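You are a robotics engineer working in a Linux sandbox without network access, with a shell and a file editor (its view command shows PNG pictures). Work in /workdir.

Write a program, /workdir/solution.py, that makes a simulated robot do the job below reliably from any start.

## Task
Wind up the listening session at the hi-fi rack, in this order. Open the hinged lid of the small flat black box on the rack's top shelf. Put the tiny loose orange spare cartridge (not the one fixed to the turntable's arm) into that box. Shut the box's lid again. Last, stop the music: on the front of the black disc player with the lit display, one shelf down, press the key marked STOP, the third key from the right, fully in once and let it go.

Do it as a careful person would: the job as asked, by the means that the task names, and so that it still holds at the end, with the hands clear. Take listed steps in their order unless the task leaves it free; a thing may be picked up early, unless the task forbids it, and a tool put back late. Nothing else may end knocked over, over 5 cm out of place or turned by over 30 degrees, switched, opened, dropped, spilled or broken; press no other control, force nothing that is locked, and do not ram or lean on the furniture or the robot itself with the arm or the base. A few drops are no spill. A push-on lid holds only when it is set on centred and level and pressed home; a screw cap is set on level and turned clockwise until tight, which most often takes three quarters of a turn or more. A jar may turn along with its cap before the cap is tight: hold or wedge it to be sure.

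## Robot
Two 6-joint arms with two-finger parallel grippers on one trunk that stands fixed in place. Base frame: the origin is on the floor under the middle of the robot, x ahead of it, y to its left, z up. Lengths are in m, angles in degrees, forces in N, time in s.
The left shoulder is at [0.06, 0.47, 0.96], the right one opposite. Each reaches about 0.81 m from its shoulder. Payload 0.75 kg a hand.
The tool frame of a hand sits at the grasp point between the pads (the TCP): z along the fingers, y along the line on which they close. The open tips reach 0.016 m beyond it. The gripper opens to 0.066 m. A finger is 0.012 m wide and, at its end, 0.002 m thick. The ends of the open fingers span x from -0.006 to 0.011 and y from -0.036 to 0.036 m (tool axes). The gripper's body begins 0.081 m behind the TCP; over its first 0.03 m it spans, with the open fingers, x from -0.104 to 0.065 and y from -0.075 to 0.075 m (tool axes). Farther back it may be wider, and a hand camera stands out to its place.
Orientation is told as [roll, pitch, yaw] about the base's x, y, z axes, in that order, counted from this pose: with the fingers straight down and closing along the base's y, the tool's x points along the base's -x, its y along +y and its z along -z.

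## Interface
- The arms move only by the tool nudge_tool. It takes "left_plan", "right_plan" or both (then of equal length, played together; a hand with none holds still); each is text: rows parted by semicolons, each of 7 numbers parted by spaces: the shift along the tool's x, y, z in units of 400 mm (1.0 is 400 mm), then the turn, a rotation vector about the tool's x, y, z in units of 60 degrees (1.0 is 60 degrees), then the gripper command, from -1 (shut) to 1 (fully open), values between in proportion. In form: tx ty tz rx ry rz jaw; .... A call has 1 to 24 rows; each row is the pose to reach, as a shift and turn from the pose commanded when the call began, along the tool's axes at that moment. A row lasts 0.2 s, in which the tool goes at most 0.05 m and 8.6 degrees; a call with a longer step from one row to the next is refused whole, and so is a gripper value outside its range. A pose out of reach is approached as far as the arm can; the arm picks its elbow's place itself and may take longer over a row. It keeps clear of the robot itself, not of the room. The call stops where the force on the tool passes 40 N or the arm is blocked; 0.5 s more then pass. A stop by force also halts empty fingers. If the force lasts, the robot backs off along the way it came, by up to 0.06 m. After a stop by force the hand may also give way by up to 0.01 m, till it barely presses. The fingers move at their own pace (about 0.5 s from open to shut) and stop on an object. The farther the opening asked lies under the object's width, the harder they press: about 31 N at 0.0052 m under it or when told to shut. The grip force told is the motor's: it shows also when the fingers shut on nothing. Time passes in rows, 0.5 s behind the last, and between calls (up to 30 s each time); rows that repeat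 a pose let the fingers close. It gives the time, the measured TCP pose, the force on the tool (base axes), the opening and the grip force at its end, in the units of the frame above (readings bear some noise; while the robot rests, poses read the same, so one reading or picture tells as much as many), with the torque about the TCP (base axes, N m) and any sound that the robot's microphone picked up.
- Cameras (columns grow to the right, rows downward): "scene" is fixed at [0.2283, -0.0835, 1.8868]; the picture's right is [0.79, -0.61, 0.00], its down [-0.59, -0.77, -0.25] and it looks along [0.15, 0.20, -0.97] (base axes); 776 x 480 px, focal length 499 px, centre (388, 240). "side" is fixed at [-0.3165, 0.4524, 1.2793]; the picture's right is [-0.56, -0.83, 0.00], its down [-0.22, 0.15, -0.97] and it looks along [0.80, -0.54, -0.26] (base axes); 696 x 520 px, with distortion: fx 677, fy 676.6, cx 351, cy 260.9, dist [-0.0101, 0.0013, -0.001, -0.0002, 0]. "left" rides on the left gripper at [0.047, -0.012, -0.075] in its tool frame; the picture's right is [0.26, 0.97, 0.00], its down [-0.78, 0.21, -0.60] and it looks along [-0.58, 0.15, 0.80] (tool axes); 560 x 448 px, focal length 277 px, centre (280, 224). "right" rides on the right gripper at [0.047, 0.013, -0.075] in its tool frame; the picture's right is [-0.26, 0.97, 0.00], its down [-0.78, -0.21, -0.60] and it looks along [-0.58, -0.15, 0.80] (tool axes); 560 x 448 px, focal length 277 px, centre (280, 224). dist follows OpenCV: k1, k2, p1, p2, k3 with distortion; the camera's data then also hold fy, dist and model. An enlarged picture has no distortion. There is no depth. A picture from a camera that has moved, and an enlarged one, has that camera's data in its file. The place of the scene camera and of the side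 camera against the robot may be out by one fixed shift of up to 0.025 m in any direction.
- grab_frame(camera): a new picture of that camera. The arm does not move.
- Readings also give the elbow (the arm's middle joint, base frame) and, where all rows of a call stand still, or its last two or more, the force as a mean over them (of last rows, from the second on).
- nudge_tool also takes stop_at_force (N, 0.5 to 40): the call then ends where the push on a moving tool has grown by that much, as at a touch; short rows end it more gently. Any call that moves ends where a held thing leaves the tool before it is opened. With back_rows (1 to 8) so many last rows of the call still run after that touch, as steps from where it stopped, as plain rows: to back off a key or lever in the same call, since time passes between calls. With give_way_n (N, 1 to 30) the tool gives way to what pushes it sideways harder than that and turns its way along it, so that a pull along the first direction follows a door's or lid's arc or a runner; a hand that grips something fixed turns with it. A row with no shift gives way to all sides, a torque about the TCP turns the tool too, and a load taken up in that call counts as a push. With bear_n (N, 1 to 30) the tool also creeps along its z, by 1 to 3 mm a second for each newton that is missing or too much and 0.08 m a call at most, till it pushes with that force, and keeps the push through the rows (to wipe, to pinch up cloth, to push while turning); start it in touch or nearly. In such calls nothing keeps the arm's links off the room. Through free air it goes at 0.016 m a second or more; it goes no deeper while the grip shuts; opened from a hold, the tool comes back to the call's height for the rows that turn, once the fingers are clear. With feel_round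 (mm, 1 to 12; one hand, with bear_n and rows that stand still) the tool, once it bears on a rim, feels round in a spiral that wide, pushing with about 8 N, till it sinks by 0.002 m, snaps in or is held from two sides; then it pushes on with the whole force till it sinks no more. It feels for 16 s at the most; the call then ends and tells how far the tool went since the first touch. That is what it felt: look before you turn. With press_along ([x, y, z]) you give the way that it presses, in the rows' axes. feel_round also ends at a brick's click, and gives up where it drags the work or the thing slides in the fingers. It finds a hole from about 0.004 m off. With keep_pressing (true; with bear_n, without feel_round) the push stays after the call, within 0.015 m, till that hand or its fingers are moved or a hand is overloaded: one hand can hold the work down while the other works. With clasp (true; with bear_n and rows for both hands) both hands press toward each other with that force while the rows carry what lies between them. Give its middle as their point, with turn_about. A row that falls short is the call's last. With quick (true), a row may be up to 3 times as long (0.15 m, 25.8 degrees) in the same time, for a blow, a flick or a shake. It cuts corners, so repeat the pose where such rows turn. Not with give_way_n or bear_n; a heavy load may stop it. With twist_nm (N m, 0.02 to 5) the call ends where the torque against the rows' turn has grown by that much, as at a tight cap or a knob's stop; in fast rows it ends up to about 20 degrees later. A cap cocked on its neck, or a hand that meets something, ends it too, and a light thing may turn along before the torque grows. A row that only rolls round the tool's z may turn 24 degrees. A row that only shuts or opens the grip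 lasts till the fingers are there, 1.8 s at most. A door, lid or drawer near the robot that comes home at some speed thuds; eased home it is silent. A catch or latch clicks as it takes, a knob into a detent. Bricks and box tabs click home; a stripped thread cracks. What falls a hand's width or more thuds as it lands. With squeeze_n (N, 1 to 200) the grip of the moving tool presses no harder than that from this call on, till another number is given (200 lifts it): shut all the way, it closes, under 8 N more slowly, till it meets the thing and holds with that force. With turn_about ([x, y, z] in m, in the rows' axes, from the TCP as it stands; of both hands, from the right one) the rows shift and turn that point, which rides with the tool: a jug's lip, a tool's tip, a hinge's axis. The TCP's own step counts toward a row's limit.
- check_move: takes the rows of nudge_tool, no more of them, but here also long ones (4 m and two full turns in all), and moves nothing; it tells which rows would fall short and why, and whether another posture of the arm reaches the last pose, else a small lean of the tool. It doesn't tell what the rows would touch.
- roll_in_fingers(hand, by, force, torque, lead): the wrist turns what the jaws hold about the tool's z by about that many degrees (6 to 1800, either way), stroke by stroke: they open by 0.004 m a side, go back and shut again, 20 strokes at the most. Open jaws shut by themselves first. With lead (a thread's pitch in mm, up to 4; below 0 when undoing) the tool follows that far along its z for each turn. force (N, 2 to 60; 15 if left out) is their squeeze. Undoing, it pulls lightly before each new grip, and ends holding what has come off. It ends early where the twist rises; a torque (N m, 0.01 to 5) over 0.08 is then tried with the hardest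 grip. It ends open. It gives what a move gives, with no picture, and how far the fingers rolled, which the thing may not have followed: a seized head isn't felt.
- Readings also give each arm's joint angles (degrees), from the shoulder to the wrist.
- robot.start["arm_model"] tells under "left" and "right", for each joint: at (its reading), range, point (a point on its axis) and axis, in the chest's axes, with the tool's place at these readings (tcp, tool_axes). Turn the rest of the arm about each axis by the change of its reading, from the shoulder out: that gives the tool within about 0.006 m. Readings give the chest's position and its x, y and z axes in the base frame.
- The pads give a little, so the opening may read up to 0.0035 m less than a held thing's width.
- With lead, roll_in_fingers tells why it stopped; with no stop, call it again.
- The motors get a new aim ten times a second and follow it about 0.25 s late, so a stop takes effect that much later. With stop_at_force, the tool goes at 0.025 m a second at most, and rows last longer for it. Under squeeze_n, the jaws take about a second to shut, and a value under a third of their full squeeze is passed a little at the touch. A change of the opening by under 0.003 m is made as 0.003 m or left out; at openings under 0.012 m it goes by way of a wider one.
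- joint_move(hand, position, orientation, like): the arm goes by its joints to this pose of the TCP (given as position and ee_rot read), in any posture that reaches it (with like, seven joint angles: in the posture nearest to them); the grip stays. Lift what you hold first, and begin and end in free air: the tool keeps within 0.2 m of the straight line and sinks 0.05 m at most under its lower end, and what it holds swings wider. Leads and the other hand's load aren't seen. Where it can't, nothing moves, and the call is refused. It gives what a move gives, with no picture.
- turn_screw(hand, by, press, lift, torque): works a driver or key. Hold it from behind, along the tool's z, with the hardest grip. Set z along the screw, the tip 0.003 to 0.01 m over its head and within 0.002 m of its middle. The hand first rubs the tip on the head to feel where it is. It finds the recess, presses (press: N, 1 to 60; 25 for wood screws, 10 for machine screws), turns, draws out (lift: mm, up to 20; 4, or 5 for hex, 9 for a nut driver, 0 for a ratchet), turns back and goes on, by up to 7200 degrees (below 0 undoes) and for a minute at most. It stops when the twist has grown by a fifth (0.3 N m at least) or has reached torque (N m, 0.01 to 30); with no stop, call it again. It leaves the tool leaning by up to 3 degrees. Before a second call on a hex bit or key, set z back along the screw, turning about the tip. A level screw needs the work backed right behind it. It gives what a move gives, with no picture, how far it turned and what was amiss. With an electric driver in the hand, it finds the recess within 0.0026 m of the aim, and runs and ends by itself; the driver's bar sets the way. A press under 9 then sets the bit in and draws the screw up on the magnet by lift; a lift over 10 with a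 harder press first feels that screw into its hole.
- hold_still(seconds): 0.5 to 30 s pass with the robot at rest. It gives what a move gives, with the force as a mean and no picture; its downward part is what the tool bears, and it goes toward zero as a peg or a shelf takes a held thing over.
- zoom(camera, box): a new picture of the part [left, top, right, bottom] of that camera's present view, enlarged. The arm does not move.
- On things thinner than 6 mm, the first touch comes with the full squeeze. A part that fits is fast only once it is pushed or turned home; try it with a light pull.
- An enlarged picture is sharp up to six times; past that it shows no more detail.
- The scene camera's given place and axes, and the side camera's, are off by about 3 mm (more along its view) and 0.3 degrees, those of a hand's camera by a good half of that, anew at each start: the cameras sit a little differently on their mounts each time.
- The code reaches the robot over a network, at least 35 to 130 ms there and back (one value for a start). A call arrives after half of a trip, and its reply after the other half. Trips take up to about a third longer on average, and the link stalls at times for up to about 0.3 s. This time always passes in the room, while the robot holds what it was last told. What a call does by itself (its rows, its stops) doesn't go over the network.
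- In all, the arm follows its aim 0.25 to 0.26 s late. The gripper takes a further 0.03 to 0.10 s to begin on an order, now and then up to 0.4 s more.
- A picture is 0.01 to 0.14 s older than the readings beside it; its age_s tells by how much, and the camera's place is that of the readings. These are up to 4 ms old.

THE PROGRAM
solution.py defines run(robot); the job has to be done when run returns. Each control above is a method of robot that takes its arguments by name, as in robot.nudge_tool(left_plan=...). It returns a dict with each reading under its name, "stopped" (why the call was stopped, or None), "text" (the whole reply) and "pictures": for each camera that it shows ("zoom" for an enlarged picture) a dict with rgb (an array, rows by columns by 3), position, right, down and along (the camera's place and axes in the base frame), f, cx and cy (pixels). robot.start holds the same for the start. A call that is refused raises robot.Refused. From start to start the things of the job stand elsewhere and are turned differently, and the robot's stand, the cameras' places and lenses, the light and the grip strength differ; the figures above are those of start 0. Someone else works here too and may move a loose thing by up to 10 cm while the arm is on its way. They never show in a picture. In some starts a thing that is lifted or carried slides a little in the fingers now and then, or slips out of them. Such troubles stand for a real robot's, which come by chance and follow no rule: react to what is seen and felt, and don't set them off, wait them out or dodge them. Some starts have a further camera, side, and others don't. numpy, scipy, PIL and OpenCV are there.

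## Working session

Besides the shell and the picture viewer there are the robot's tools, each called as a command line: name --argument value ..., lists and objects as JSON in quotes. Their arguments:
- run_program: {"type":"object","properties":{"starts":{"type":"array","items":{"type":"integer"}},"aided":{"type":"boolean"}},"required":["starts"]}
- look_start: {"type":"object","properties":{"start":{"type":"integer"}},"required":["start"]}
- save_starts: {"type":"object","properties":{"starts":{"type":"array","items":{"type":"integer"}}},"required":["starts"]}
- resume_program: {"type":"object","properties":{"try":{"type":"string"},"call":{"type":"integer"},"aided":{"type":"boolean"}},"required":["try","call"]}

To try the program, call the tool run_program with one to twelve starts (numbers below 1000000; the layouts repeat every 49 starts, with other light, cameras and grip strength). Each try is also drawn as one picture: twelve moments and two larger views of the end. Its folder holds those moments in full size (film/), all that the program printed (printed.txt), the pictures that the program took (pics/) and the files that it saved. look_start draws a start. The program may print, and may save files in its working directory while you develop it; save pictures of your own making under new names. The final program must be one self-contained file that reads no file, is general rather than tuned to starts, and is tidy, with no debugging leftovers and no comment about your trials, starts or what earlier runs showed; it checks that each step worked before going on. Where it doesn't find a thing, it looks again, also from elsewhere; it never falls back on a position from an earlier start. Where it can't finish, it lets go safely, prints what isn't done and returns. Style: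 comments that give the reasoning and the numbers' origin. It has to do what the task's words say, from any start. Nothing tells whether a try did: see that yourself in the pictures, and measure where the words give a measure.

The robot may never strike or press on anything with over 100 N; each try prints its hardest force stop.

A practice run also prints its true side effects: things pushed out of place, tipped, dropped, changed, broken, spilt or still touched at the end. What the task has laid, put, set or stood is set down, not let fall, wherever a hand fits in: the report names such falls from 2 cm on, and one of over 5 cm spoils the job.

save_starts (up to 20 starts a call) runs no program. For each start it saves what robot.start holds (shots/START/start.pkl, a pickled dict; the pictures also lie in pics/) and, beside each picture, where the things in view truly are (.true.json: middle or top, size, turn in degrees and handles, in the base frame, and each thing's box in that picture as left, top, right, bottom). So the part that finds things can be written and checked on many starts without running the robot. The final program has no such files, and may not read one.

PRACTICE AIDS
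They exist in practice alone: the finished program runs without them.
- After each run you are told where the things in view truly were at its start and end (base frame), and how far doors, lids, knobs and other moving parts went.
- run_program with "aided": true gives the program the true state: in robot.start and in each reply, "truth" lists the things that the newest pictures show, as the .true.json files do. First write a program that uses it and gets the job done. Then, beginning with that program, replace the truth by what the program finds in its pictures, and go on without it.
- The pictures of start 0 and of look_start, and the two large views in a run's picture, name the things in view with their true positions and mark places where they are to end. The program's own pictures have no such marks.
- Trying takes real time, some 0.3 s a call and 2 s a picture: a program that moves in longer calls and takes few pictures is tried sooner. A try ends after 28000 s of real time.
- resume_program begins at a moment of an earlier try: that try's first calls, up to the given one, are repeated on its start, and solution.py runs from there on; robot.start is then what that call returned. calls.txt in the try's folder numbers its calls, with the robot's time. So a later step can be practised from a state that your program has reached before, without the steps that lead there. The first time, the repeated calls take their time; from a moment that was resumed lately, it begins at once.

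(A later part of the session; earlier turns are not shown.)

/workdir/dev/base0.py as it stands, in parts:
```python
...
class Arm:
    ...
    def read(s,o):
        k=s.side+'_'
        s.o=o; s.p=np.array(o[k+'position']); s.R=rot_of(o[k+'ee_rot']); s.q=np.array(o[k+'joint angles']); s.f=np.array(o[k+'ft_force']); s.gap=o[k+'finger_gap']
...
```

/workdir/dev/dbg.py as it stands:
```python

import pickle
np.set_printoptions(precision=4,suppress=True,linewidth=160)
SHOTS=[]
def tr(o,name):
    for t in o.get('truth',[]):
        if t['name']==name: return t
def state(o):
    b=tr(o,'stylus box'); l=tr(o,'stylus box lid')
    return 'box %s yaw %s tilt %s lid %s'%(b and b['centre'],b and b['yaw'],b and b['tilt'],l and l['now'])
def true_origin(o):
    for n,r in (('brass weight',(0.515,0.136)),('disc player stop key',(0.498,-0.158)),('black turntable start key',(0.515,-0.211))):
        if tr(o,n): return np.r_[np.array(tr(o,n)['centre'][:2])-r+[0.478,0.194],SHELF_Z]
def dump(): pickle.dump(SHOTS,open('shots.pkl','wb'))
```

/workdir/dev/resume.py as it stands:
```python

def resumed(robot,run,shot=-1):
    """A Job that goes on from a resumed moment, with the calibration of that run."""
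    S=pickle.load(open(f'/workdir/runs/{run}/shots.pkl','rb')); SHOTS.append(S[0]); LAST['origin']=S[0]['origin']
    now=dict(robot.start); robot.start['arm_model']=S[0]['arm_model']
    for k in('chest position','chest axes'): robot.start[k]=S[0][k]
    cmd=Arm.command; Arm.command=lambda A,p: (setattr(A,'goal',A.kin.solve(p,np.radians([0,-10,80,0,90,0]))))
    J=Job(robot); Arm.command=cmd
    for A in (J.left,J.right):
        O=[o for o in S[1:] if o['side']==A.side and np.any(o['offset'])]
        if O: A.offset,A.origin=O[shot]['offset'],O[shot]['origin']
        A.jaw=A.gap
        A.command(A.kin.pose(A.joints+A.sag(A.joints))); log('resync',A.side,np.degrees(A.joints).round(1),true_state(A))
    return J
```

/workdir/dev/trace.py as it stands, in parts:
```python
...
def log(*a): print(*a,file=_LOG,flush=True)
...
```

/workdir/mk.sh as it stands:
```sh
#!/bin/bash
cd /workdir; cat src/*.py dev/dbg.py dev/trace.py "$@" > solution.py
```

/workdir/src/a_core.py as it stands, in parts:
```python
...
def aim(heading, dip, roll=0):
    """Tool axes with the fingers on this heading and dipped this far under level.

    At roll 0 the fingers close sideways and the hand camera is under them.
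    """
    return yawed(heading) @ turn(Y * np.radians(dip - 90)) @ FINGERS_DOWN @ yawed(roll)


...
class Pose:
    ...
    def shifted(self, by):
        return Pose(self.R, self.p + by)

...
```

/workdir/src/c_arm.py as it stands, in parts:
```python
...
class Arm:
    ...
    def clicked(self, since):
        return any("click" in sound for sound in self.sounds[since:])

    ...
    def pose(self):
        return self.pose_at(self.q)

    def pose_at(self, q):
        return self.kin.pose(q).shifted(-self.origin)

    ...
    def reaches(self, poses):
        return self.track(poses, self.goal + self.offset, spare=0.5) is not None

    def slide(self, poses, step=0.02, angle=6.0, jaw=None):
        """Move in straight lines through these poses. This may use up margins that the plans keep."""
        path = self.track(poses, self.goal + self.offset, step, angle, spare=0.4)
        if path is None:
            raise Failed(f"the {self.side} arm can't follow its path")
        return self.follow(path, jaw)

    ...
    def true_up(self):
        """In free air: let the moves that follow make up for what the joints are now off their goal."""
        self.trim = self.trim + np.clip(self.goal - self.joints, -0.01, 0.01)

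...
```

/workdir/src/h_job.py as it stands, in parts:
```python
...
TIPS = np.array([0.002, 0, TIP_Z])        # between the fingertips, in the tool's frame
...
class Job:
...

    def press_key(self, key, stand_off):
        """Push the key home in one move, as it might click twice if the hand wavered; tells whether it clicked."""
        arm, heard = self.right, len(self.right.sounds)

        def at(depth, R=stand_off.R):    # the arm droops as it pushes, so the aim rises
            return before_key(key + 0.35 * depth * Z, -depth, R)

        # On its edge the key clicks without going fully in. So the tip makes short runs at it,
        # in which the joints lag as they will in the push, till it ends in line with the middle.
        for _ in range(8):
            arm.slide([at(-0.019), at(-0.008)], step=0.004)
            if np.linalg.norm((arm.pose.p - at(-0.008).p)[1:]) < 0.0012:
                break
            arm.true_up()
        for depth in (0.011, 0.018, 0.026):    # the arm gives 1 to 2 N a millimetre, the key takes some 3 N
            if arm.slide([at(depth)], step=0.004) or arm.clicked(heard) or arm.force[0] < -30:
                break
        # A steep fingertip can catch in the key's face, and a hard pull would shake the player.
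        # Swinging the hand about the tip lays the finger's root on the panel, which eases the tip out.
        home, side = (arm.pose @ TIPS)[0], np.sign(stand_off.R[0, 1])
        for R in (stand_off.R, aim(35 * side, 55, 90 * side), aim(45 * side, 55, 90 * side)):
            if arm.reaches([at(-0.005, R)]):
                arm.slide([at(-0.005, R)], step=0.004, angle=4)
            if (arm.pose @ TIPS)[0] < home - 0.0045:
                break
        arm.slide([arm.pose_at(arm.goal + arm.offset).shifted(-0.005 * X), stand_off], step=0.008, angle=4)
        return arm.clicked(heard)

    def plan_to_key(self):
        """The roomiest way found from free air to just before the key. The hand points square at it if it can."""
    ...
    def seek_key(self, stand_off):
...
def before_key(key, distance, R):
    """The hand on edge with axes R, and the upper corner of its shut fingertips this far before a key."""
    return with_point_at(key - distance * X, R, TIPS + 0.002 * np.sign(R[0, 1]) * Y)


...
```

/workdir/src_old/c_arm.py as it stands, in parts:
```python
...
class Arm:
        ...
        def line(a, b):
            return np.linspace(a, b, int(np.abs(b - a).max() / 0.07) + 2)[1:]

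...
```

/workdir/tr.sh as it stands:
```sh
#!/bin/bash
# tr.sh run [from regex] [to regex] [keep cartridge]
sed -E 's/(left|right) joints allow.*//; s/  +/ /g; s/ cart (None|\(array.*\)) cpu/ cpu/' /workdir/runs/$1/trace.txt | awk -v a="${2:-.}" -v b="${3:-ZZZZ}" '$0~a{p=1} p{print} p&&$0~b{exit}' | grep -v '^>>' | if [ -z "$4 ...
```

```bash
cd /workdir; for d in runs/060_* runs/057_*; do echo "== $d"; ./tr.sh $(basename $d) '<< seek_key' '<< press_key' | sed -E 's/\| box [-0-9 ]*y[-0-9]* t[0-9]+ lid [-0-9.]+//; s/box \[.*//' | tail -n +1 | awk '/seek_key/||/KEY/||/click/{print prev; print} {prev=$0}' | grep -v '^$' | cut -c1-110 | awk '!s[$0]++' | head -5; done
```

```text
== runs/060_start49
<< seek_key [ 0.018 -0.3553 -0.1849] 
press_key:1399 r n7 t370 tip 11 -355 -188 h0 d24 g0 f -4 -4 -2  
press_key:1404 r n7 t372 tip 20 -352 -189 h0 d26 g0 f -14 -3 -4  KEY 2.0 heard: click
== runs/060_start52
<< seek_key [ 0.018 -0.3545 -0.1819] 
press_key:1399 r n7 t351 tip 8 -355 -188 h0 d25 g0 f -4 -6 -3  
press_key:1404 r n7 t353 tip 21 -351 -184 h0 d25 g0 f -10 -4 -4  KEY 2.0 heard: click
== runs/060_start53
<< seek_key [ 0.018 -0.3522 -0.1849] 
press_key:1399 r n7 t394 tip 10 -352 -190 h0 d25 g0 f -4 -4 -6  
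press_key:1404 r n7 t396 tip 19 -349 -193 h0 d26 g0 f -19 -6 -4  KEY 0.9 heard: click
== runs/060_start55
<< seek_key [ 0.018 -0.3519 -0.1831] 
press_key:1399 r n7 t360 tip 9 -353 -188 h0 d24 g0 f -6 -5 -1  
press_key:1404 r n7 t361 tip 19 -346 -183 h0 d25 g0 f -17 -10 5  KEY 2.0 heard: click
== runs/060_start56
<< seek_key [ 0.018 -0.3568 -0.1837] 
press_key:1399 r n7 t328 tip 9 -358 -188 h0 d49 g0 f -3 -1 -10  
press_key:1404 r n7 t330 tip 18 -358 -187 h0 d50 g0 f -16 -3 -1  KEY 2.0 heard: click
== runs/060_start58
<< seek_key [ 0.018 -0.356 -0.1844] 
press_key:1399 r n7 t348 tip 9 -356 -189 h0 d31 g0 f -5 -3 -7  
press_key:1404 r n7 t350 tip 19 -352 -187 h0 d31 g0 f -17 -6 -3  KEY 2.0 heard: click
== runs/060_start68
<< seek_key [ 0.018 -0.3522 -0.1835] 
press_key:1399 r n7 t348 tip 10 -353 -188 h0 d27 g0 f -2 -2 -8  
press_key:1404 r n7 t350 tip 23 -350 -187 h0 d28 g0 f -11 -3 -6  KEY 2.0 heard: click
== runs/060_start69
<< seek_key [ 0.018 -0.3555 -0.1812] 
press_key:1399 r n7 t337 tip 8 -355 -185 h0 d45 g0 f -2 -2 -6  
press_key:1404 r n7 t339 tip 19 -354 -181 h0 d46 g0 f -9 -4 0  KEY 2.0 heard: click
== runs/060_start70
<< seek_key [ 0.018 -0.3536 -0.1821] 
press_key:1399 r n7 t352 tip 8 -354 -187 h0 d58 g0 f -2 -1 -10  
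press_key:1404 r n7 t354 tip 21 -353 -183 h0 d58 g0 f -11 -3 0  KEY 2.0 heard: click
== runs/060_start73
<< seek_key [ 0.018 -0.3555 -0.1851] 
press_key:1399 r n7 t518 tip 9 -356 -190 h0 d24 g0 f -6 -3 -9  
press_key:1404 r n7 t520 tip 23 -355 -187 h0 d25 g0 f -15 -5 -5  KEY 2.0 heard: click
== runs/057_start27
<< seek_key [ 0.018 -0.3608 -0.1819] 
press_key:1397 r n3 t340 tip 9 -360 -188 h0 d25 g0 f -3 -2 -8  stops so far: 1, the hardest at 40 N
press_key:1400 r n6 t342 tip 20 -356 -184 h0 d25 g0 f -17 -6 -1  KEY 2.0 heard: click stops so far: 1, the har
== runs/057_start50
<< seek_key [ 0.018 -0.3539 -0.1834] 
press_key:1397 r n3 t378 tip 11 -354 -188 h0 d25 g0 f -4 -4 -7  
press_key:1400 r n6 t379 tip 17 -351 -189 h0 d26 g0 f -18 -5 -4  KEY 2.0 heard: click
== runs/057_start51
<< seek_key [ 0.018 -0.3569 -0.1877] 
press_key:1397 r n3 t346 tip 9 -355 -192 h0 d49 g0 f 0 2 -12  
press_key:1400 r n6 t348 tip 20 -361 -191 h0 d50 g0 f -12 -3 -11  KEY 2.0 heard: click
== runs/057_start54
<< seek_key [ 0.018 -0.3521 -0.1828] 
press_key:1397 r n3 t351 tip 10 -352 -187 h0 d55 g0 f -1 -1 -7  
press_key:1400 r n6 t353 tip 18 -352 -184 h0 d55 g0 f -10 -6 0  KEY 2.0 heard: click
== runs/057_start55
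<< seek_key [ 0.018 -0.3525 -0.1838] 
press_key:1397 r n3 t348 tip 8 -356 -198 h0 d25 g0 f -4 -3 -5  
press_key:1400 r n6 t350 tip 21 -354 -194 h0 d25 g0 f -14 -10 3  KEY 0.7 heard: click
== runs/057_start57
<< seek_key [ 0.018 -0.3498 -0.1863] 
press_key:1397 r n3 t338 tip 10 -351 -192 h0 d25 g0 f -4 -4 -7  
press_key:1400 r n6 t340 tip 19 -347 -192 h0 d26 g0 f -17 -6 0  KEY 2.0 heard: click
== runs/057_start67
<< seek_key [ 0.018 -0.3608 -0.1827] 
press_key:1397 r n3 t346 tip 11 -360 -186 h0 d57 g0 f -1 1 -10  stops so far: 1
press_key:1400 r n6 t348 tip 19 -362 -184 h0 d58 g0 f -12 -2 -1  KEY 2.0 heard: click stops so far: 1
== runs/057_start69
<< seek_key [ 0.018 -0.3516 -0.1818] 
press_key:1397 r n3 t462 tip 10 -349 -184 h0 d45 g0 f 4 12 -13  
press_key:1400 r n6 t464 tip 20 -353 -183 h0 d46 g0 f -7 -4 0  KEY 2.0 heard: click
```

```bash
cd /workdir; cat > dev/p70.py <<'EOF'
def run(robot):
    J=resumed(robot,'060_start53'); A=J.right; R=aim(0,25,-90 if A.pose.R[0,1]<0 else 90)
    log('roll',A.pose.R.round(2).tolist(), R.round(2).tolist())
    key=np.array([0.018,-0.3522,-0.1849])
    for dz in (0,0.003,0.006,-0.003):
        log('DZ',dz)
        at=lambda d: before_key(key+dz*Z,-d,R)
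        for _ in range(3):
            A.slide([at(-0.019),at(-0.008)],step=0.004)
            if np.linalg.norm((A.pose.p-at(-0.008).p)[1:])<0.0012: break
            A.true_up()
        for d in (-.004,0,.003,.006,.009,.012):
            A.slide([at(d)],step=0.004)
        A.slide([at(-0.005),at(-0.019)],step=0.004)
    for l in open('trace.txt'):
        print(l.split('| box')[0].rstrip(), l[l.find('KEY'):].rstrip() if 'KEY' in l else '', 'CLICK' if 'click' in l else '')
EOF
./mk.sh dev/resume.py dev/p70.py
```

```text
(no output)
```

resume_program --try "060_start53" --call 189 --aided true

```text
start 53: the program ran to its end; ended at 445 s after 40 calls; force stops 0; side effects: cone was pushed out of place; picture: runs/061_start53/film.png
truly, at the start (base frame, m): stylus box lid middle [0.479, 0.195, 0.916], turned to -0.0 degrees (shut 0.0, open 105.0); spare cartridge middle [0.452, -0.159, 0.893], turned -14.0 degrees; stylus box middle [0.48, 0.195, 0.899], turned -90.0 degrees; disc player stop key middle [0.498, -0.208, 0.701], slid to -0.0 (shut 0.0, open 0.002); brass weight middle [0.515, 0.086, 0.986], turned -90.0 degrees; black turntable speed key middle [0.515, -0.221, 0.98], slid to -0.0 (shut 0.0, open 0.002); black turntable start key middle [0.515, -0.261, 0.98], slid to -0.0 (shut 0.0, open 0.002); turntable lid middle [0.671, -0.096, 1.028], turned to -0.0 degrees (shut 0.0, open 75.0); record middle [0.69, -0.046, 0.995], turned -90.0 degrees; black turntable platter middle [0.69, -0.046, 0.981], turned to -0.0 degrees (shut 0.0, open 360.0); black turntable middle [0.677, -0.096, 0.952], turned -90.0 degrees
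truly, at the end (base frame, m): stylus box lid middle [0.484, 0.197, 0.916], turned to -0.0 degrees (shut 0.0, open 105.0); spare cartridge middle [0.475, 0.209, 0.899], turned -19.0 degrees; stylus box middle [0.485, 0.197, 0.899], turned -90.0 degrees; disc player stop key middle [0.498, -0.208, 0.701], slid to -0.0 (shut 0.0, open 0.002); disc player pause key middle [0.498, -0.17, 0.701], slid to -0.0 (shut 0.0, open 0.002); disc player back key middle [0.498, -0.248, 0.701], slid to -0.0 (shut 0.0, open 0.002); disc player next key middle [0.498, -0.284, 0.701], slid to -0.0 (shut 0.0, open 0.002); disc player play key middle [0.498, -0.13, 0.701], slid to -0.0 (shut 0.0, open 0.002); fir cone middle [0.55, -0.19, 0.789], turned -88.0 degrees; disc player open key middle [0.498, -0.08, 0.701], slid to -0.0 (shut 0.0, open 0.002); red ornament middle [0.5, -0.349, 0.649], turned -90.0 degrees; disc player middle [0.675, -0.1, 0.698], turned -90.0 degrees; disc tray middle [0.591, 0.025, 0.726], slid to 0.0 (shut 0.0, open 0.15); black turntable speed key middle [0.515, -0.221, 0.98], slid to -0.0 (shut 0.0, open 0.002); black turntable start key middle [0.515, -0.261, 0.98], slid to -0.0 (shut 0.0, open 0.002); disc player power key middle [0.498, 0.085, 0.675], slid to -0.0 (shut 0.0, open 0.002)
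truly, parts that move: stylus box lid turns from 0 (shut) to 105 (open) degrees: -0 at the start, -0 to 90 on the way, -0 at the end; disc player stop key slides from 0 (shut) to 2 (open) mm: -0 at the start, -0 to 2 on the way, -0 at the end; black turntable speed key slides from 0 (shut) to 2 (open) mm: -0 at the start, -0 to -0 on the way, -0 at the end; black turntable start key slides from 0 (shut) to 2 (open) mm: -0 at the start, -0 to -0 on the way, -0 at the end; turntable lid turns from 0 (shut) to 75 (open) degrees: -0 at the start, -0 to -0 on the way, -0 at the end; black turntable platter turns from 0 (shut) to 360 (open) degrees: -0 at the start, -0 to -0 on the way, 0 at the end; disc tray slides from 0 (shut) to 150 (open) mm: 0 at the start, 0 to 0 on the way, 0 at the end; disc player open key slides from 0 (shut) to 2 (open) mm: -0 at the start, -0 to -0 on the way, -0 at the end
-17 -7 10 KEY 0.8 | c -3 65 13 y-19 t0 
run:1677         r n2  t404 tip 19 -348 -194 h0 d25 g0 f -22 -8 11  
run:1678         r n10 t406 tip -2 -354 -189 h0 d24 g0 f 9 6 -14  CLICK
DZ 0.003  
run:1673         r n5  t408 tip 8 -353 -187 h0 d25 g0 f -7 -6 6  
run:1673         r n7  t410 tip 10 -351 -182 h0 d24 g0 f -7 -7 7  
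run:1673         r n7  t412 tip 8 -353 -183 h0 d25 g0 f -8 -6 9  
run:1677         r n3  t413 tip 13 -353 -183 h0 d25 g0 f -8 -8 8  
run:1677         r n3  t414 tip 16 -351 -183 h0 d25 g0 f -10 -8 9 KEY 0.6 | c -3 65 13 y-19 t0 
run:1677         r n2  t415 tip 17 -350 -184 h0 d25 g0 f -12 -7 11 KEY 2.0 | c -3 65 13 y-19 t0 heard: click CLICK
run:1677         r n2  t416 tip 17 -349 -186 h0 d25 g0 f -17 -7 11 KEY 2.0 | c -3 65 13 y-19 t0 
run:1677         r n2  t417 tip 17 -348 -189 h0 d25 g0 f -21 -9 11 KEY 2.0 | c -3 65 13 y-19 t0 
run:1677         r n2  t418 tip 19 -349 -191 h0 d26 g0 f -16 -6 7 KEY 1.9 | c -3 65 13 y-19 t0 
run:1678         r n10 t420 tip -2 -353 -184 h0 d25 g0 f 7 7 -14  
DZ 0.006  
run:1673         r n5  t422 tip 8 -354 -183 h0 d25 g0 f -7 -7 5  
run:1673         r n7  t424 tip 9 -350 -178 h0 d24 g0 f -7 -7 8  
run:1673         r n7  t426 tip 10 -353 -179 h0 d24 g0 f -8 -8 10  
run:1677         r n3  t427 tip 13 -352 -181 h0 d24 g0 f -7 -7 9  
run:1677         r n3  t428 tip 16 -351 -182 h0 d25 g0 f -9 -7 10 KEY 1.0 | c -3 65 13 y-19 t0 heard: click CLICK
run:1677         r n2  t429 tip 17 -350 -183 h0 d25 g0 f -11 -6 10 KEY 2.0 | c -3 65 13 y-19 t0 
run:1677         r n2  t430 tip 17 -349 -185 h0 d25 g0 f -16 -7 9 KEY 2.0 | c -3 65 13 y-19 t0 
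run:1677         r n2  t431 tip 17 -348 -188 h0 d26 g0 f -19 -7 11 KEY 2.0 | c -3 65 13 y-19 t0 
run:1677         r n2  t432 tip 17 -346 -190 h0 d26 g0 f -21 -7 11 KEY 2.0 | c -3 65 13 y-19 t0 
run:1678         r n10 t435 tip -2 -354 -183 h0 d25 g0 f 8 7 -14  
DZ -0.003  
run:1673         r n7  t437 tip 9 -352 -190 h0 d25 g0 f -7 -7 10  
run:1677         r n3  t438 tip 13 -352 -190 h0 d25 g0 f -8 -7 10  
run:1677         r n3  t439 tip 16 -352 -191 h0 d25 g0 f -9 -8 9  
run:1677         r n2  t440 tip 18 -352 -191 h0 d25 g0 f -9 -6 9 KEY 0.5 | c -3 65 13 y-19 t0 
run:1677         r n2  t441 tip 19 -351 -193 h0 d25 g0 f -13 -7 9 KEY 0.6 | c -3 65 13 y-19 t0 heard: click CLICK
run:1677         r n2  t442 tip 19 -349 -195 h0 d26 g0 f -19 -9 11  
run:1677         r n2  t443 tip 19 -348 -198 h0 d26 g0 f -23 -9 12  
run:1678         r n10 t446 tip -1 -354 -192 h0 d25 g0 f 7 7 -13
```

View /workdir/runs/060_start53/pics/224_right.png

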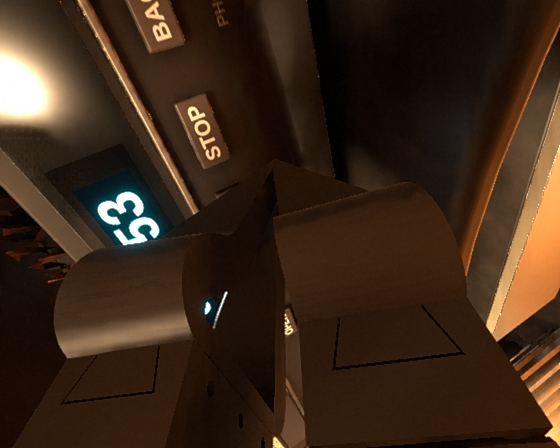

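View /workdir/runs/061_start53/film.png

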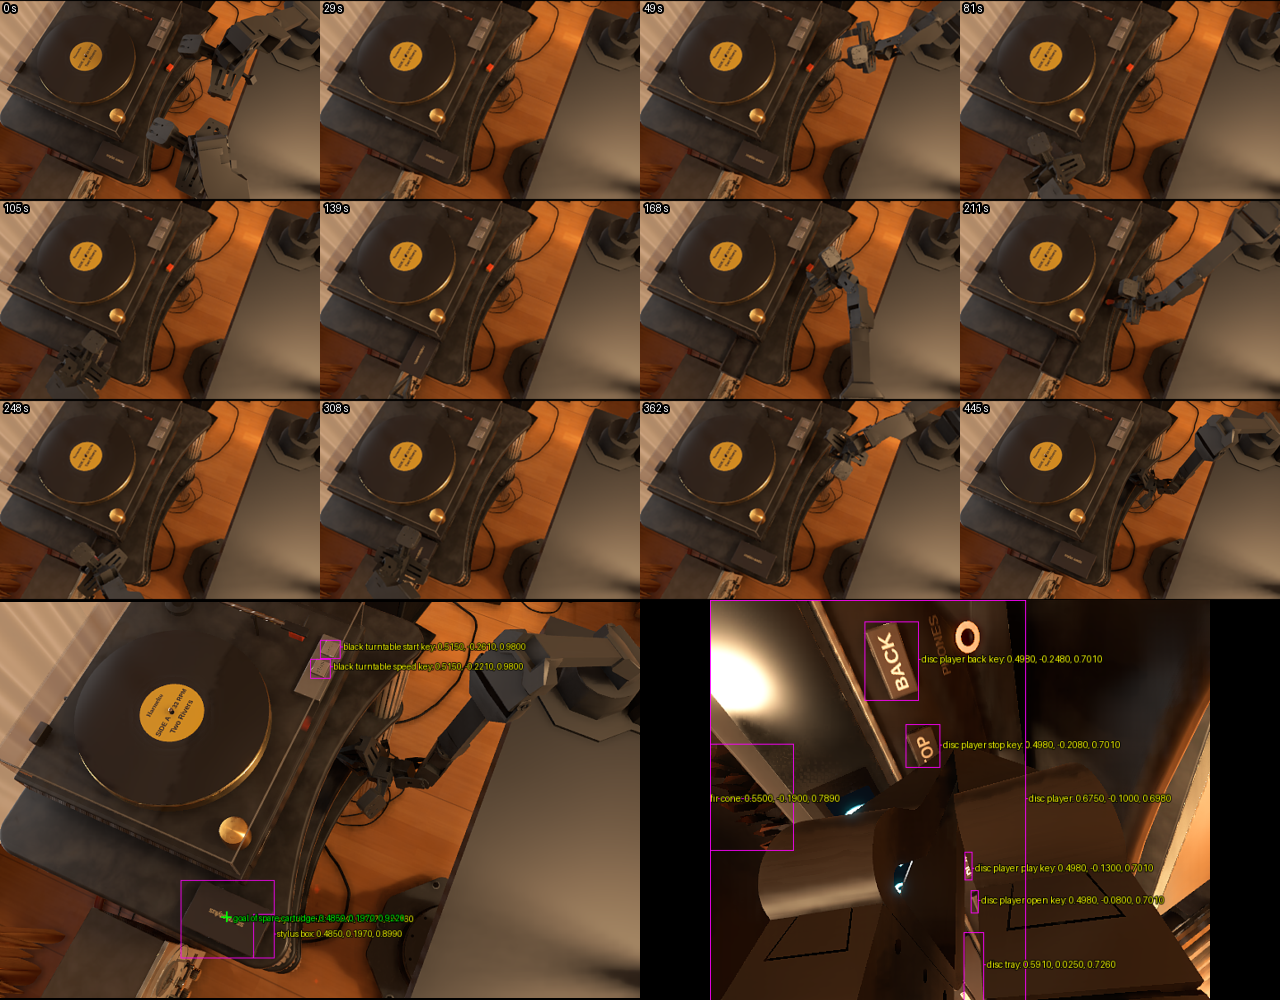

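```bash
cd /workdir; head -22 runs/061_start53/trace.txt | cut -c1-170; ls runs/061_start53 runs/061_start53/film; python3 - <<'EOF'
import pickle
S=pickle.load(open('/workdir/runs/060_start53/shots.pkl','rb'))
for o in S:
    for t in o.get('truth',[]):
        if 'cone' in t['name'] or t['name']=='disc player': print(o.get('who'),t['name'],t['centre'],t.get('size'),t['yaw'])
EOF
```

```text
resync left [ -3.6 -31.2  91.1   0.4 110.1  -3. ] box 7 53 13 y0 t0 lid -0.0 | c -3 65 13 y-19 t0
resync right [  52.9   58.3  107.1 -123.1   55.8   78.6] box 7 53 13 y0 t0 lid -0.0 | c -3 65 13 y-19 t0
roll [[0.0, -0.44, 0.9], [-1.0, -0.0, 0.0], [0.0, -0.9, -0.44]] [[-0.0, -0.42, 0.91], [-1.0, 0.0, 0.0], [-0.0, -0.91, -0.42]]
DZ 0
run:1673         r n11 t394 tip 7 -353 -191 h0 d25 g0 f -7 -5 5 | box 7 53 13 y0 t0 lid -0.0 | c -3 65 13 y-19 t0 
run:1673         r n7  t396 tip 11 -352 -184 h0 d24 g0 f -8 -6 8 | box 7 53 13 y0 t0 lid -0.0 | c -3 65 13 y-19 t0 
run:1673         r n7  t397 tip 9 -351 -187 h0 d24 g0 f -8 -7 10 | box 7 53 13 y0 t0 lid -0.0 | c -3 65 13 y-19 t0 
run:1677         r n3  t399 tip 13 -352 -187 h0 d24 g0 f -9 -7 9 | box 7 53 13 y0 t0 lid -0.0 | c -3 65 13 y-19 t0 
run:1677         r n3  t400 tip 16 -351 -188 h0 d25 g0 f -9 -8 10 | box 7 53 13 y0 t0 lid -0.0 KEY 0.7 | c -3 65 13 y-19 t0 
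run:1677         r n2  t401 tip 17 -350 -189 h0 d25 g0 f -13 -7 10 | box 7 53 13 y0 t0 lid -0.0 KEY 2.0 | c -3 65 13 y-19 t0 heard: click
run:1677         r n2  t402 tip 17 -349 -190 h0 d25 g0 f -16 -7 10 | box 7 53 13 y0 t0 lid -0.0 KEY 2.0 | c -3 65 13 y-19 t0 
run:1677         r n2  t403 tip 19 -349 -192 h0 d25 g0 f -17 -7 10 | box 7 53 13 y0 t0 lid -0.0 KEY 0.8 | c -3 65 13 y-19 t0 
run:1677         r n2  t404 tip 19 -348 -194 h0 d25 g0 f -22 -8 11 | box 7 53 13 y0 t0 lid -0.0 | c -3 65 13 y-19 t0 
run:1678         r n10 t406 tip -2 -354 -189 h0 d24 g0 f 9 6 -14 | box 7 53 13 y0 t0 lid -0.0 | c -3 65 13 y-19 t0 heard: click
DZ 0.003
run:1673         r n5  t408 tip 8 -353 -187 h0 d25 g0 f -7 -6 6 | box 7 53 13 y0 t0 lid -0.0 | c -3 65 13 y-19 t0 
run:1673         r n7  t410 tip 10 -351 -182 h0 d24 g0 f -7 -7 7 | box 7 53 13 y0 t0 lid -0.0 | c -3 65 13 y-19 t0 
run:1673         r n7  t412 tip 8 -353 -183 h0 d25 g0 f -8 -6 9 | box 7 53 13 y0 t0 lid -0.0 | c -3 65 13 y-19 t0 
run:1677         r n3  t413 tip 13 -353 -183 h0 d25 g0 f -8 -8 8 | box 7 53 13 y0 t0 lid -0.0 | c -3 65 13 y-19 t0 
run:1677         r n3  t414 tip 16 -351 -183 h0 d25 g0 f -10 -8 9 | box 7 53 13 y0 t0 lid -0.0 KEY 0.6 | c -3 65 13 y-19 t0 
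run:1677         r n2  t415 tip 17 -350 -184 h0 d25 g0 f -12 -7 11 | box 7 53 13 y0 t0 lid -0.0 KEY 2.0 | c -3 65 13 y-19 t0 heard: click
run:1677         r n2  t416 tip 17 -349 -186 h0 d25 g0 f -17 -7 11 | box 7 53 13 y0 t0 lid -0.0 KEY 2.0 | c -3 65 13 y-19 t0 
runs/061_start53:
calls.txt
film
film.png
pics
printed.txt
solution.py
trace.txt

runs/061_start53/film:
00_0s.png
01_29s.png
02_49s.png
03_81s.png
04_105s.png
05_139s.png
06_168s.png
07_211s.png
08_248s.png
09_308s.png
10_362s.png
11_445s.png
tour:965 fir cone [0.55, -0.19, 0.789] [0.095, 0.042, 0.042] -88.0
tour:965 fir cone [0.54, -0.015, 0.791] [0.098, 0.047, 0.047] -86.0
tour:965 fir cone [0.55, -0.19, 0.789] [0.095, 0.042, 0.042] -88.0
tour:965 fir cone [0.55, -0.19, 0.789] [0.095, 0.042, 0.042] -88.0
tour:965 fir cone [0.595, -0.088, 0.79] [0.095, 0.044, 0.044] -93.0
tour:965 fir cone [0.54, -0.015, 0.791] [0.098, 0.047, 0.047] -86.0
tour:965 fir cone [0.54, -0.015, 0.791] [0.098, 0.047, 0.047] -86.0
hover_over_b:992 fir cone [0.54, -0.015, 0.791] [0.098, 0.047, 0.047] -86.0
hover_over_b:992 fir cone [0.595, -0.088, 0.79] [0.095, 0.044, 0.044] -93.0
hover_over_b:992 fir cone [0.55, -0.19, 0.789] [0.095, 0.042, 0.042] -88.0
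hover_over_b:992 fir cone [0.54, -0.015, 0.791] [0.098, 0.047, 0.047] -86.0
hover_over_b:992 fir cone [0.595, -0.088, 0.79] [0.095, 0.044, 0.044] -93.0
hover_over_b:992 fir cone [0.55, -0.19, 0.789] [0.095, 0.042, 0.042] -88.0
hover_over_b:992 disc player [0.675, -0.1, 0.698] [0.452, 0.35, 0.14] -90.0
hover_over_b:992 fir cone [0.54, -0.015, 0.791] [0.098, 0.047, 0.047] -86.0
hover_over_b:992 fir cone [0.595, -0.088, 0.79] [0.095, 0.044, 0.044] -93.0
hover_over_b:992 fir cone [0.54, -0.015, 0.791] [0.098, 0.047, 0.047] -86.0
hover_over_b:992 fir cone [0.595, -0.088, 0.79] [0.095, 0.044, 0.044] -93.0
hover_over_b:992 fir cone [0.54, -0.015, 0.791] [0.098, 0.047, 0.047] -86.0
hover_over_b:992 fir cone [0.595, -0.088, 0.79] [0.095, 0.044, 0.044] -93.0
hover_over_b:992 fir cone [0.55, -0.19, 0.789] [0.095, 0.042, 0.042] -88.0
hover_over_b:992 disc player [0.675, -0.1, 0.698] [0.452, 0.35, 0.14] -90.0
tour:965 fir cone [0.54, -0.015, 0.791] [0.098, 0.047, 0.047] -86.0
tour:965 fir cone [0.595, -0.088, 0.79] [0.095, 0.044, 0.044] -93.0
pick:1309 fir cone [0.55, -0.19, 0.789] [0.095, 0.042, 0.042] -88.0
pick:1309 fir cone [0.54, -0.015, 0.791] [0.098, 0.047, 0.047] -86.0
pick:1309 fir cone [0.595, -0.088, 0.79] [0.095, 0.044, 0.044] -93.0
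pick:1323 fir cone [0.55, -0.19, 0.789] [0.095, 0.042, 0.042] -88.0
pick:1323 fir cone [0.54, -0.015, 0.791] [0.098, 0.047, 0.047] -86.0
pick:1323 fir cone [0.595, -0.088, 0.79] [0.095, 0.044, 0.044] -93.0
pick:1309 fir cone [0.55, -0.19, 0.789] [0.095, 0.042, 0.042] -88.0
pick:1309 fir cone [0.54, -0.015, 0.791] [0.098, 0.047, 0.047] -86.0
pick:1309 fir cone [0.54, -0.015, 0.791] [0.098, 0.047, 0.047] -86.0
pick:1309 fir cone [0.55, -0.19, 0.789] [0.095, 0.042, 0.042] -88.0
tour:965 fir cone [0.54, -0.015, 0.791] [0.098, 0.047, 0.047] -86.0
tour:965 fir cone [0.54, -0.015, 0.791] [0.098, 0.047, 0.047] -86.0
hover_over_b:992 fir cone [0.54, -0.015, 0.791] [0.098, 0.047, 0.047] -86.0
hover_over_b:992 disc player [0.675, -0.1, 0.698] [0.452, 0.35, 0.14] -90.0
hover_over_b:992 fir cone [0.55, -0.19, 0.789] [0.095, 0.042, 0.042] -88.0
hover_over_b:992 fir cone [0.54, -0.015, 0.791] [0.098, 0.047, 0.047] -86.0
hover_over_b:992 fir cone [0.54, -0.015, 0.791] [0.098, 0.047, 0.047] -86.0
hover_over_b:992 fir cone [0.54, -0.015, 0.791] [0.098, 0.047, 0.047] -86.0
hover_over_b:992 fir cone [0.55, -0.19, 0.789] [0.095, 0.042, 0.042] -88.0
seek_key:1440 fir cone [0.55, -0.19, 0.789] [0.095, 0.042, 0.042] -88.0
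seek_key:1440 disc player [0.675, -0.1, 0.698] [0.452, 0.35, 0.14] -90.0
```

```bash
cd /workdir; python3 - <<'EOF'
import pickle,glob,collections,json
names=collections.defaultdict(set)
for f in glob.glob('runs/06*/shots.pkl')+glob.glob('runs/057*/shots.pkl'):
    S=pickle.load(open(f,'rb')); O=S[0].get('origin')
    if O is None: continue
    for o in S:
        for t in o.get('truth',[]):
            if 'centre' in t: names[t['name']].add((tuple(round((a-b),2) for a,b in zip(t['centre'],O)),tuple(t.get('size') or ())))
for n,v in sorted(names.items()):
    if 'stylus' in n or 'cartr' in n: continue
    print(n,len(v),sorted(v)[:4])
EOF
grep -rl '"cone"' shots start0 runs/*/pics 2>/dev/null | head -3
```

```text
audio converter 1 [((np.float64(0.15), np.float64(-0.25), np.float64(-0.45)), (0.435, 0.31, 0.128))]
black turntable 1 [((np.float64(0.2), np.float64(-0.24), np.float64(0.07)), (0.48, 0.398, 0.133))]
black turntable arm tube 1 [((np.float64(0.31), np.float64(-0.39), np.float64(0.14)), ())]
black turntable cue lever 1 [((np.float64(0.25), np.float64(-0.42), np.float64(0.1)), ())]
black turntable platter 1 [((np.float64(0.21), np.float64(-0.19), np.float64(0.09)), ())]
black turntable speed key 1 [((np.float64(0.04), np.float64(-0.36), np.float64(0.09)), ())]
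black turntable start key 1 [((np.float64(0.04), np.float64(-0.4), np.float64(0.09)), ())]
black turntable tonearm 2 [((np.float64(0.31), np.float64(-0.39), np.float64(0.13)), ()), ((np.float64(0.32), np.float64(-0.39), np.float64(0.13)), ())]
brass weight 1 [((np.float64(0.04), np.float64(-0.06), np.float64(0.1)), (0.043, 0.043, 0.04))]
converter power key 1 [((np.float64(0.03), np.float64(-0.43), np.float64(-0.38)), ())]
disc player 1 [((np.float64(0.2), np.float64(-0.24), np.float64(-0.19)), (0.452, 0.35, 0.14))]
disc player back key 1 [((np.float64(0.02), np.float64(-0.39), np.float64(-0.19)), ())]
disc player next key 1 [((np.float64(0.02), np.float64(-0.43), np.float64(-0.19)), ())]
disc player open key 1 [((np.float64(0.02), np.float64(-0.22), np.float64(-0.19)), ())]
disc player pause key 1 [((np.float64(0.02), np.float64(-0.31), np.float64(-0.19)), ())]
disc player play key 1 [((np.float64(0.02), np.float64(-0.27), np.float64(-0.19)), ())]
disc player power key 1 [((np.float64(0.02), np.float64(-0.06), np.float64(-0.21)), ())]
disc player stop key 1 [((np.float64(0.02), np.float64(-0.35), np.float64(-0.19)), ())]
disc tray 1 [((np.float64(0.11), np.float64(-0.12), np.float64(-0.16)), ())]
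fir cone 7 [((np.float64(0.02), np.float64(-1.1), np.float64(0.08)), (0.14, 0.042, 0.042)), ((np.float64(0.04), np.float64(-0.16), np.float64(-0.36)), (0.1, 0.044, 0.044)), ((np.float64(0.06), np.float64(-0.16), np.float64(-0.09)), (0.098, 0.047, 0.047)), ((np.float64(0.07), np.float64(-0.97), np.float64(0.08)), (0.115, 0.047, 0.047))]
record 1 [((np.float64(0.21), np.float64(-0.19), np.float64(0.11)), (0.302, 0.302, 0.002))]
red ornament 1 [((np.float64(0.02), np.float64(-0.49), np.float64(-0.24)), (0.04, 0.04, 0.043))]
turntable lid 1 [((np.float64(0.19), np.float64(-0.24), np.float64(0.14)), ())]
```

```bash
cd /workdir; python3 - <<'EOF'
p='src/h_job.py'; s=open(p).read()
a=s.index('    def press_key(self'); b=s.index("        # A steep fingertip can catch")
s=s[:a]+'''    def press_key(self, key, stand_off):
        """Push the key fully in and let it go; tells whether it clicked."""
        arm, heard = self.right, len(self.right.sounds)

        def at(depth, R=stand_off.R):    # under the push the tip creeps down the key, so the aim starts high and rises
            return before_key(key + (0.002 + 0.5 * max(depth, 0)) * Z, -depth, R)

        # From the key's edge the tip would slip off halfway. So it makes short runs at the key,
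        # in which the joints lag as they will in the push, till it ends within 1.5 mm of the line.
        for _ in range(8):
            arm.slide([at(-0.019), at(-0.008)], step=0.004)
            if np.linalg.norm((arm.pose.p - at(-0.008).p)[1:]) < 0.0015:
                break
            arm.true_up()
        # The key clicks at a third of its 2 mm, so one more step follows the click. That adds some 6 N to its 3 N.
        for depth in np.arange(0.003, 0.025, 0.004):
            last = arm.clicked(heard)
            if arm.slide([at(depth)], step=0.004) or last or arm.force[0] < -30:
                break
'''+s[b:]
open(p,'w').write(s)
EOF
cat > dev/p71.py <<'EOF'
def run(robot):
    J=resumed(robot,RUN); A=J.right; way=J.plan_to_key()
    for i in range(5):
        key=J.seek_key(way[-1]); log('key',key)
        J.press_key(key,way[-1])
    for l in open('trace.txt'):
        if l.startswith(('>>','<<','seek_key')): continue
        print(l.split('| box')[0].rstrip()[10:], l[l.find('KEY'):][:7] if 'KEY' in l else '', 'CLICK' if 'click' in l else '')
EOF
echo "RUN='060_start53'" > dev/r.py; ./mk.sh dev/resume.py dev/r.py dev/p71.py; grep -n grab_frame runs/057_start55/calls.txt | tail -2;  grep -n grab_frame runs/060_start70/calls.txt | tail -1
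```

```text
149:149 302.8 s grab_frame
171:171 343.7 s grab_frame
164:164 347.4 s grab_frame
```

resume_program --try "060_start53" --call 189 --aided true

```text
start 53: the program ran to its end; ended at 474 s after 46 calls; force stops 0; side effects: none; picture: runs/062_start53/film.png
truly, at the start (base frame, m): stylus box lid middle [0.479, 0.195, 0.916], turned to -0.0 degrees (shut 0.0, open 105.0); spare cartridge middle [0.452, -0.159, 0.893], turned -14.0 degrees; stylus box middle [0.48, 0.195, 0.899], turned -90.0 degrees; disc player stop key middle [0.498, -0.208, 0.701], slid to -0.0 (shut 0.0, open 0.002); brass weight middle [0.515, 0.086, 0.986], turned -90.0 degrees; black turntable speed key middle [0.515, -0.221, 0.98], slid to -0.0 (shut 0.0, open 0.002); black turntable start key middle [0.515, -0.261, 0.98], slid to -0.0 (shut 0.0, open 0.002); turntable lid middle [0.671, -0.096, 1.028], turned to -0.0 degrees (shut 0.0, open 75.0); record middle [0.69, -0.046, 0.995], turned -90.0 degrees; black turntable platter middle [0.69, -0.046, 0.981], turned to -0.0 degrees (shut 0.0, open 360.0); black turntable middle [0.677, -0.096, 0.952], turned -90.0 degrees
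truly, at the end (base frame, m): stylus box lid middle [0.484, 0.197, 0.916], turned to -0.0 degrees (shut 0.0, open 105.0); stylus box middle [0.485, 0.197, 0.899], turned -90.0 degrees; disc player stop key middle [0.498, -0.208, 0.701], slid to -0.0 (shut 0.0, open 0.002); disc player pause key middle [0.498, -0.17, 0.701], slid to -0.0 (shut 0.0, open 0.002); disc player back key middle [0.498, -0.248, 0.701], slid to -0.0 (shut 0.0, open 0.002); disc player next key middle [0.498, -0.284, 0.701], slid to -0.0 (shut 0.0, open 0.002); fir cone middle [0.55, -0.19, 0.789], turned -88.0 degrees; disc player open key middle [0.498, -0.08, 0.701], slid to -0.0 (shut 0.0, open 0.002); red ornament middle [0.5, -0.349, 0.649], turned -90.0 degrees; disc player middle [0.675, -0.1, 0.698], turned -90.0 degrees; disc tray middle [0.591, 0.025, 0.726], slid to 0.0 (shut 0.0, open 0.15); black turntable speed key middle [0.515, -0.221, 0.98], slid to -0.0 (shut 0.0, open 0.002); black turntable start key middle [0.515, -0.261, 0.98], slid to -0.0 (shut 0.0, open 0.002); audio converter middle [0.625, -0.102, 0.439], turned -90.0 degrees; black turntable middle [0.677, -0.096, 0.952], turned -90.0 degrees; single adapter middle [0.438, -0.332, 0.387], turned -90.0 degrees
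truly, parts that move: stylus box lid turns from 0 (shut) to 105 (open) degrees: -0 at the start, -0 to -0 on the way, -0 at the end; disc player stop key slides from 0 (shut) to 2 (open) mm: -0 at the start, -0 to 2 on the way, -0 at the end; black turntable speed key slides from 0 (shut) to 2 (open) mm: -0 at the start, -0 to -0 on the way, -0 at the end; black turntable start key slides from 0 (shut) to 2 (open) mm: -0 at the start, -0 to -0 on the way, -0 at the end; turntable lid turns from 0 (shut) to 75 (open) degrees: -0 at the start, -0 to -0 on the way, -0 at the end; black turntable platter turns from 0 (shut) to 360 (open) degrees: -0 at the start, -0 to -0 on the way, -0 at the end; disc player pause key slides from 0 (shut) to 2 (open) mm: -0 at the start, -0 to -0 on the way, -0 at the end; disc player back key slides from 0 (shut) to 2 (open) mm: -0 at the start, -0 to -0 on the way, -0 at the end
t [ -3.5 -31.2  91.1   0.4 110.1  -3. ] box 7 53 13 y0 t0 lid -0.0  
ht [  52.9   58.3  107.  -123.1   55.8   78.5] box 7 53 13 y0 t0 lid -0.0  
8  -0.352  -0.1847]  
1399   r n10 t398 tip 8 -354 -189 h0 d25 g0 f -7 -5 6  
1399   r n7  t400 tip 10 -351 -183 h0 d24 g0 f -8 -7 9  
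1399   r n7  t402 tip 9 -353 -185 h0 d25 g0 f -8 -7 8  
1406   r n4  t404 tip 17 -350 -184 h0 d25 g0 f -12 -6 11 KEY 2.0 CLICK
1406   r n3  t405 tip 17 -349 -186 h0 d25 g0 f -14 -2 -3 KEY 2.0 
1413   r n5  t406 tip 13 -352 -183 h0 d24 g0 f 5 4 1  
1413   r n13 t410 tip 12 -351 -180 h-34 d54 g0 f -13 -13 6  
1416   r n14 t413 tip 0 -354 -186 h0 d25 g0 f 3 6 2  
8  -0.3522 -0.1846]  
1399   r n10 t417 tip 7 -355 -188 h0 d25 g0 f -7 -6 5  
1399   r n7  t419 tip 11 -349 -180 h0 d24 g0 f -9 -6 10  
1399   r n7  t421 tip 8 -353 -185 h0 d24 g0 f -7 -7 8  
1406   r n4  t423 tip 17 -351 -185 h0 d25 g0 f -12 -6 10 KEY 1.9 CLICK
1406   r n3  t424 tip 17 -350 -187 h0 d25 g0 f -16 -6 -3 KEY 2.0 
1413   r n5  t425 tip 12 -355 -184 h0 d24 g0 f 5 5 1  
1416   r n4  t427 tip 0 -355 -186 h0 d24 g0 f 4 4 2  
8  -0.3521 -0.1844]  
1399   r n10 t431 tip 8 -353 -187 h0 d25 g0 f -7 -6 7  
1399   r n7  t433 tip 9 -352 -183 h0 d24 g0 f -7 -7 7  
1406   r n4  t434 tip 17 -351 -183 h0 d25 g0 f -13 -8 9 KEY 2.0 CLICK
1406   r n3  t435 tip 17 -349 -184 h0 d25 g0 f -15 -7 -3 KEY 2.0 
1413   r n5  t437 tip 13 -352 -181 h0 d24 g0 f 5 4 0  
1413   r n13 t440 tip 12 -350 -178 h-34 d55 g0 f -12 -12 6  
1416   r n14 t444 tip 1 -353 -182 h0 d24 g0 f 4 7 2  
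8  -0.352  -0.1845]  
1399   r n10 t448 tip 8 -353 -185 h0 d25 g0 f -6 -6 5  
1406   r n4  t449 tip 17 -350 -184 h0 d25 g0 f -10 -7 9 KEY 2.0 CLICK
1406   r n3  t450 tip 17 -349 -185 h0 d25 g0 f -14 -4 -4 KEY 2.0 
1413   r n5  t452 tip 14 -352 -182 h0 d24 g0 f 5 4 1  
1413   r n13 t455 tip 11 -350 -179 h-34 d55 g0 f -11 -11 6  
1416   r n14 t459 tip 0 -353 -183 h0 d24 g0 f 3 5 2  
8  -0.352  -0.1847]  
1399   r n10 t463 tip 9 -352 -185 h0 d25 g0 f -7 -6 5  
1406   r n4  t464 tip 17 -351 -185 h0 d25 g0 f -11 -6 7 KEY 2.0 CLICK
1406   r n3  t466 tip 17 -347 -186 h0 d26 g0 f -18 -6 -4 KEY 2.0 
1413   r n5  t467 tip 15 -351 -181 h0 d24 g0 f 5 4 1  
1413   r n13 t470 tip 13 -349 -179 h-34 d55 g0 f -13 -13 6  
1416   r n14 t474 tip 1 -352 -184 h0 d24 g0 f 4 5 2
```

```bash
cd /workdir; cat runs/062_start53/printed.txt
```

```text
t [ -3.5 -31.2  91.1   0.4 110.1  -3. ] box 7 53 13 y0 t0 lid -0.0  
ht [  52.9   58.3  107.  -123.1   55.8   78.5] box 7 53 13 y0 t0 lid -0.0  
8  -0.352  -0.1847]  
1399   r n10 t398 tip 8 -354 -189 h0 d25 g0 f -7 -5 6  
1399   r n7  t400 tip 10 -351 -183 h0 d24 g0 f -8 -7 9  
1399   r n7  t402 tip 9 -353 -185 h0 d25 g0 f -8 -7 8  
1406   r n4  t404 tip 17 -350 -184 h0 d25 g0 f -12 -6 11 KEY 2.0 CLICK
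1406   r n3  t405 tip 17 -349 -186 h0 d25 g0 f -14 -2 -3 KEY 2.0 
1413   r n5  t406 tip 13 -352 -183 h0 d24 g0 f 5 4 1  
1413   r n13 t410 tip 12 -351 -180 h-34 d54 g0 f -13 -13 6  
1416   r n14 t413 tip 0 -354 -186 h0 d25 g0 f 3 6 2  
8  -0.3522 -0.1846]  
1399   r n10 t417 tip 7 -355 -188 h0 d25 g0 f -7 -6 5  
1399   r n7  t419 tip 11 -349 -180 h0 d24 g0 f -9 -6 10  
1399   r n7  t421 tip 8 -353 -185 h0 d24 g0 f -7 -7 8  
1406   r n4  t423 tip 17 -351 -185 h0 d25 g0 f -12 -6 10 KEY 1.9 CLICK
1406   r n3  t424 tip 17 -350 -187 h0 d25 g0 f -16 -6 -3 KEY 2.0 
1413   r n5  t425 tip 12 -355 -184 h0 d24 g0 f 5 5 1  
1416   r n4  t427 tip 0 -355 -186 h0 d24 g0 f 4 4 2  
8  -0.3521 -0.1844]  
1399   r n10 t431 tip 8 -353 -187 h0 d25 g0 f -7 -6 7  
1399   r n7  t433 tip 9 -352 -183 h0 d24 g0 f -7 -7 7  
1406   r n4  t434 tip 17 -351 -183 h0 d25 g0 f -13 -8 9 KEY 2.0 CLICK
1406   r n3  t435 tip 17 -349 -184 h0 d25 g0 f -15 -7 -3 KEY 2.0 
1413   r n5  t437 tip 13 -352 -181 h0 d24 g0 f 5 4 0  
1413   r n13 t440 tip 12 -350 -178 h-34 d55 g0 f -12 -12 6  
1416   r n14 t444 tip 1 -353 -182 h0 d24 g0 f 4 7 2  
8  -0.352  -0.1845]  
1399   r n10 t448 tip 8 -353 -185 h0 d25 g0 f -6 -6 5  
1406   r n4  t449 tip 17 -350 -184 h0 d25 g0 f -10 -7 9 KEY 2.0 CLICK
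1406   r n3  t450 tip 17 -349 -185 h0 d25 g0 f -14 -4 -4 KEY 2.0 
1413   r n5  t452 tip 14 -352 -182 h0 d24 g0 f 5 4 1  
1413   r n13 t455 tip 11 -350 -179 h-34 d55 g0 f -11 -11 6  
1416   r n14 t459 tip 0 -353 -183 h0 d24 g0 f 3 5 2  
8  -0.352  -0.1847]  
1399   r n10 t463 tip 9 -352 -185 h0 d25 g0 f -7 -6 5  
1406   r n4  t464 tip 17 -351 -185 h0 d25 g0 f -11 -6 7 KEY 2.0 CLICK
1406   r n3  t466 tip 17 -347 -186 h0 d26 g0 f -18 -6 -4 KEY 2.0 
1413   r n5  t467 tip 15 -351 -181 h0 d24 g0 f 5 4 1  
1413   r n13 t470 tip 13 -349 -179 h-34 d55 g0 f -13 -13 6  
1416   r n14 t474 tip 1 -352 -184 h0 d24 g0 f 4 5 2  
```

```bash
cd /workdir; python3 - <<'EOF'
p='src/h_job.py'; s=open(p).read()
old=s[s.index("        home, side = (arm.pose @ TIPS)[0]"):s.index("        arm.slide([arm.pose_at(arm.goal + arm.offset).shifted(-0.005 * X)")]
new='''        home, side = (arm.pose @ TIPS)[0], np.sign(stand_off.R[0, 1])
        for R in (stand_off.R, aim(35 * side, 55, 90 * side), aim(45 * side, 55, 90 * side)):
            out = at(home - key[0] - 0.006, R)
            if arm.reaches([out]):
                arm.slide([out], step=0.004, angle=4)
            if (arm.pose @ TIPS)[0] < home - 0.004:    # twice the key's travel, so the tip is free
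                break
'''
s=s.replace(old,new)
open(p,'w').write(s)
EOF
sed -i 's/range(5)/range(4)/; s/if l.startswith((.>>.,.<<.,.seek_key.)): continue/if not l.startswith("press_key") or ":1399" in l: continue/' dev/p71.py
echo "RUN='060_start70'" > dev/r.py; ./mk.sh dev/resume.py dev/r.py dev/p71.py
```

```text
(no output)
```

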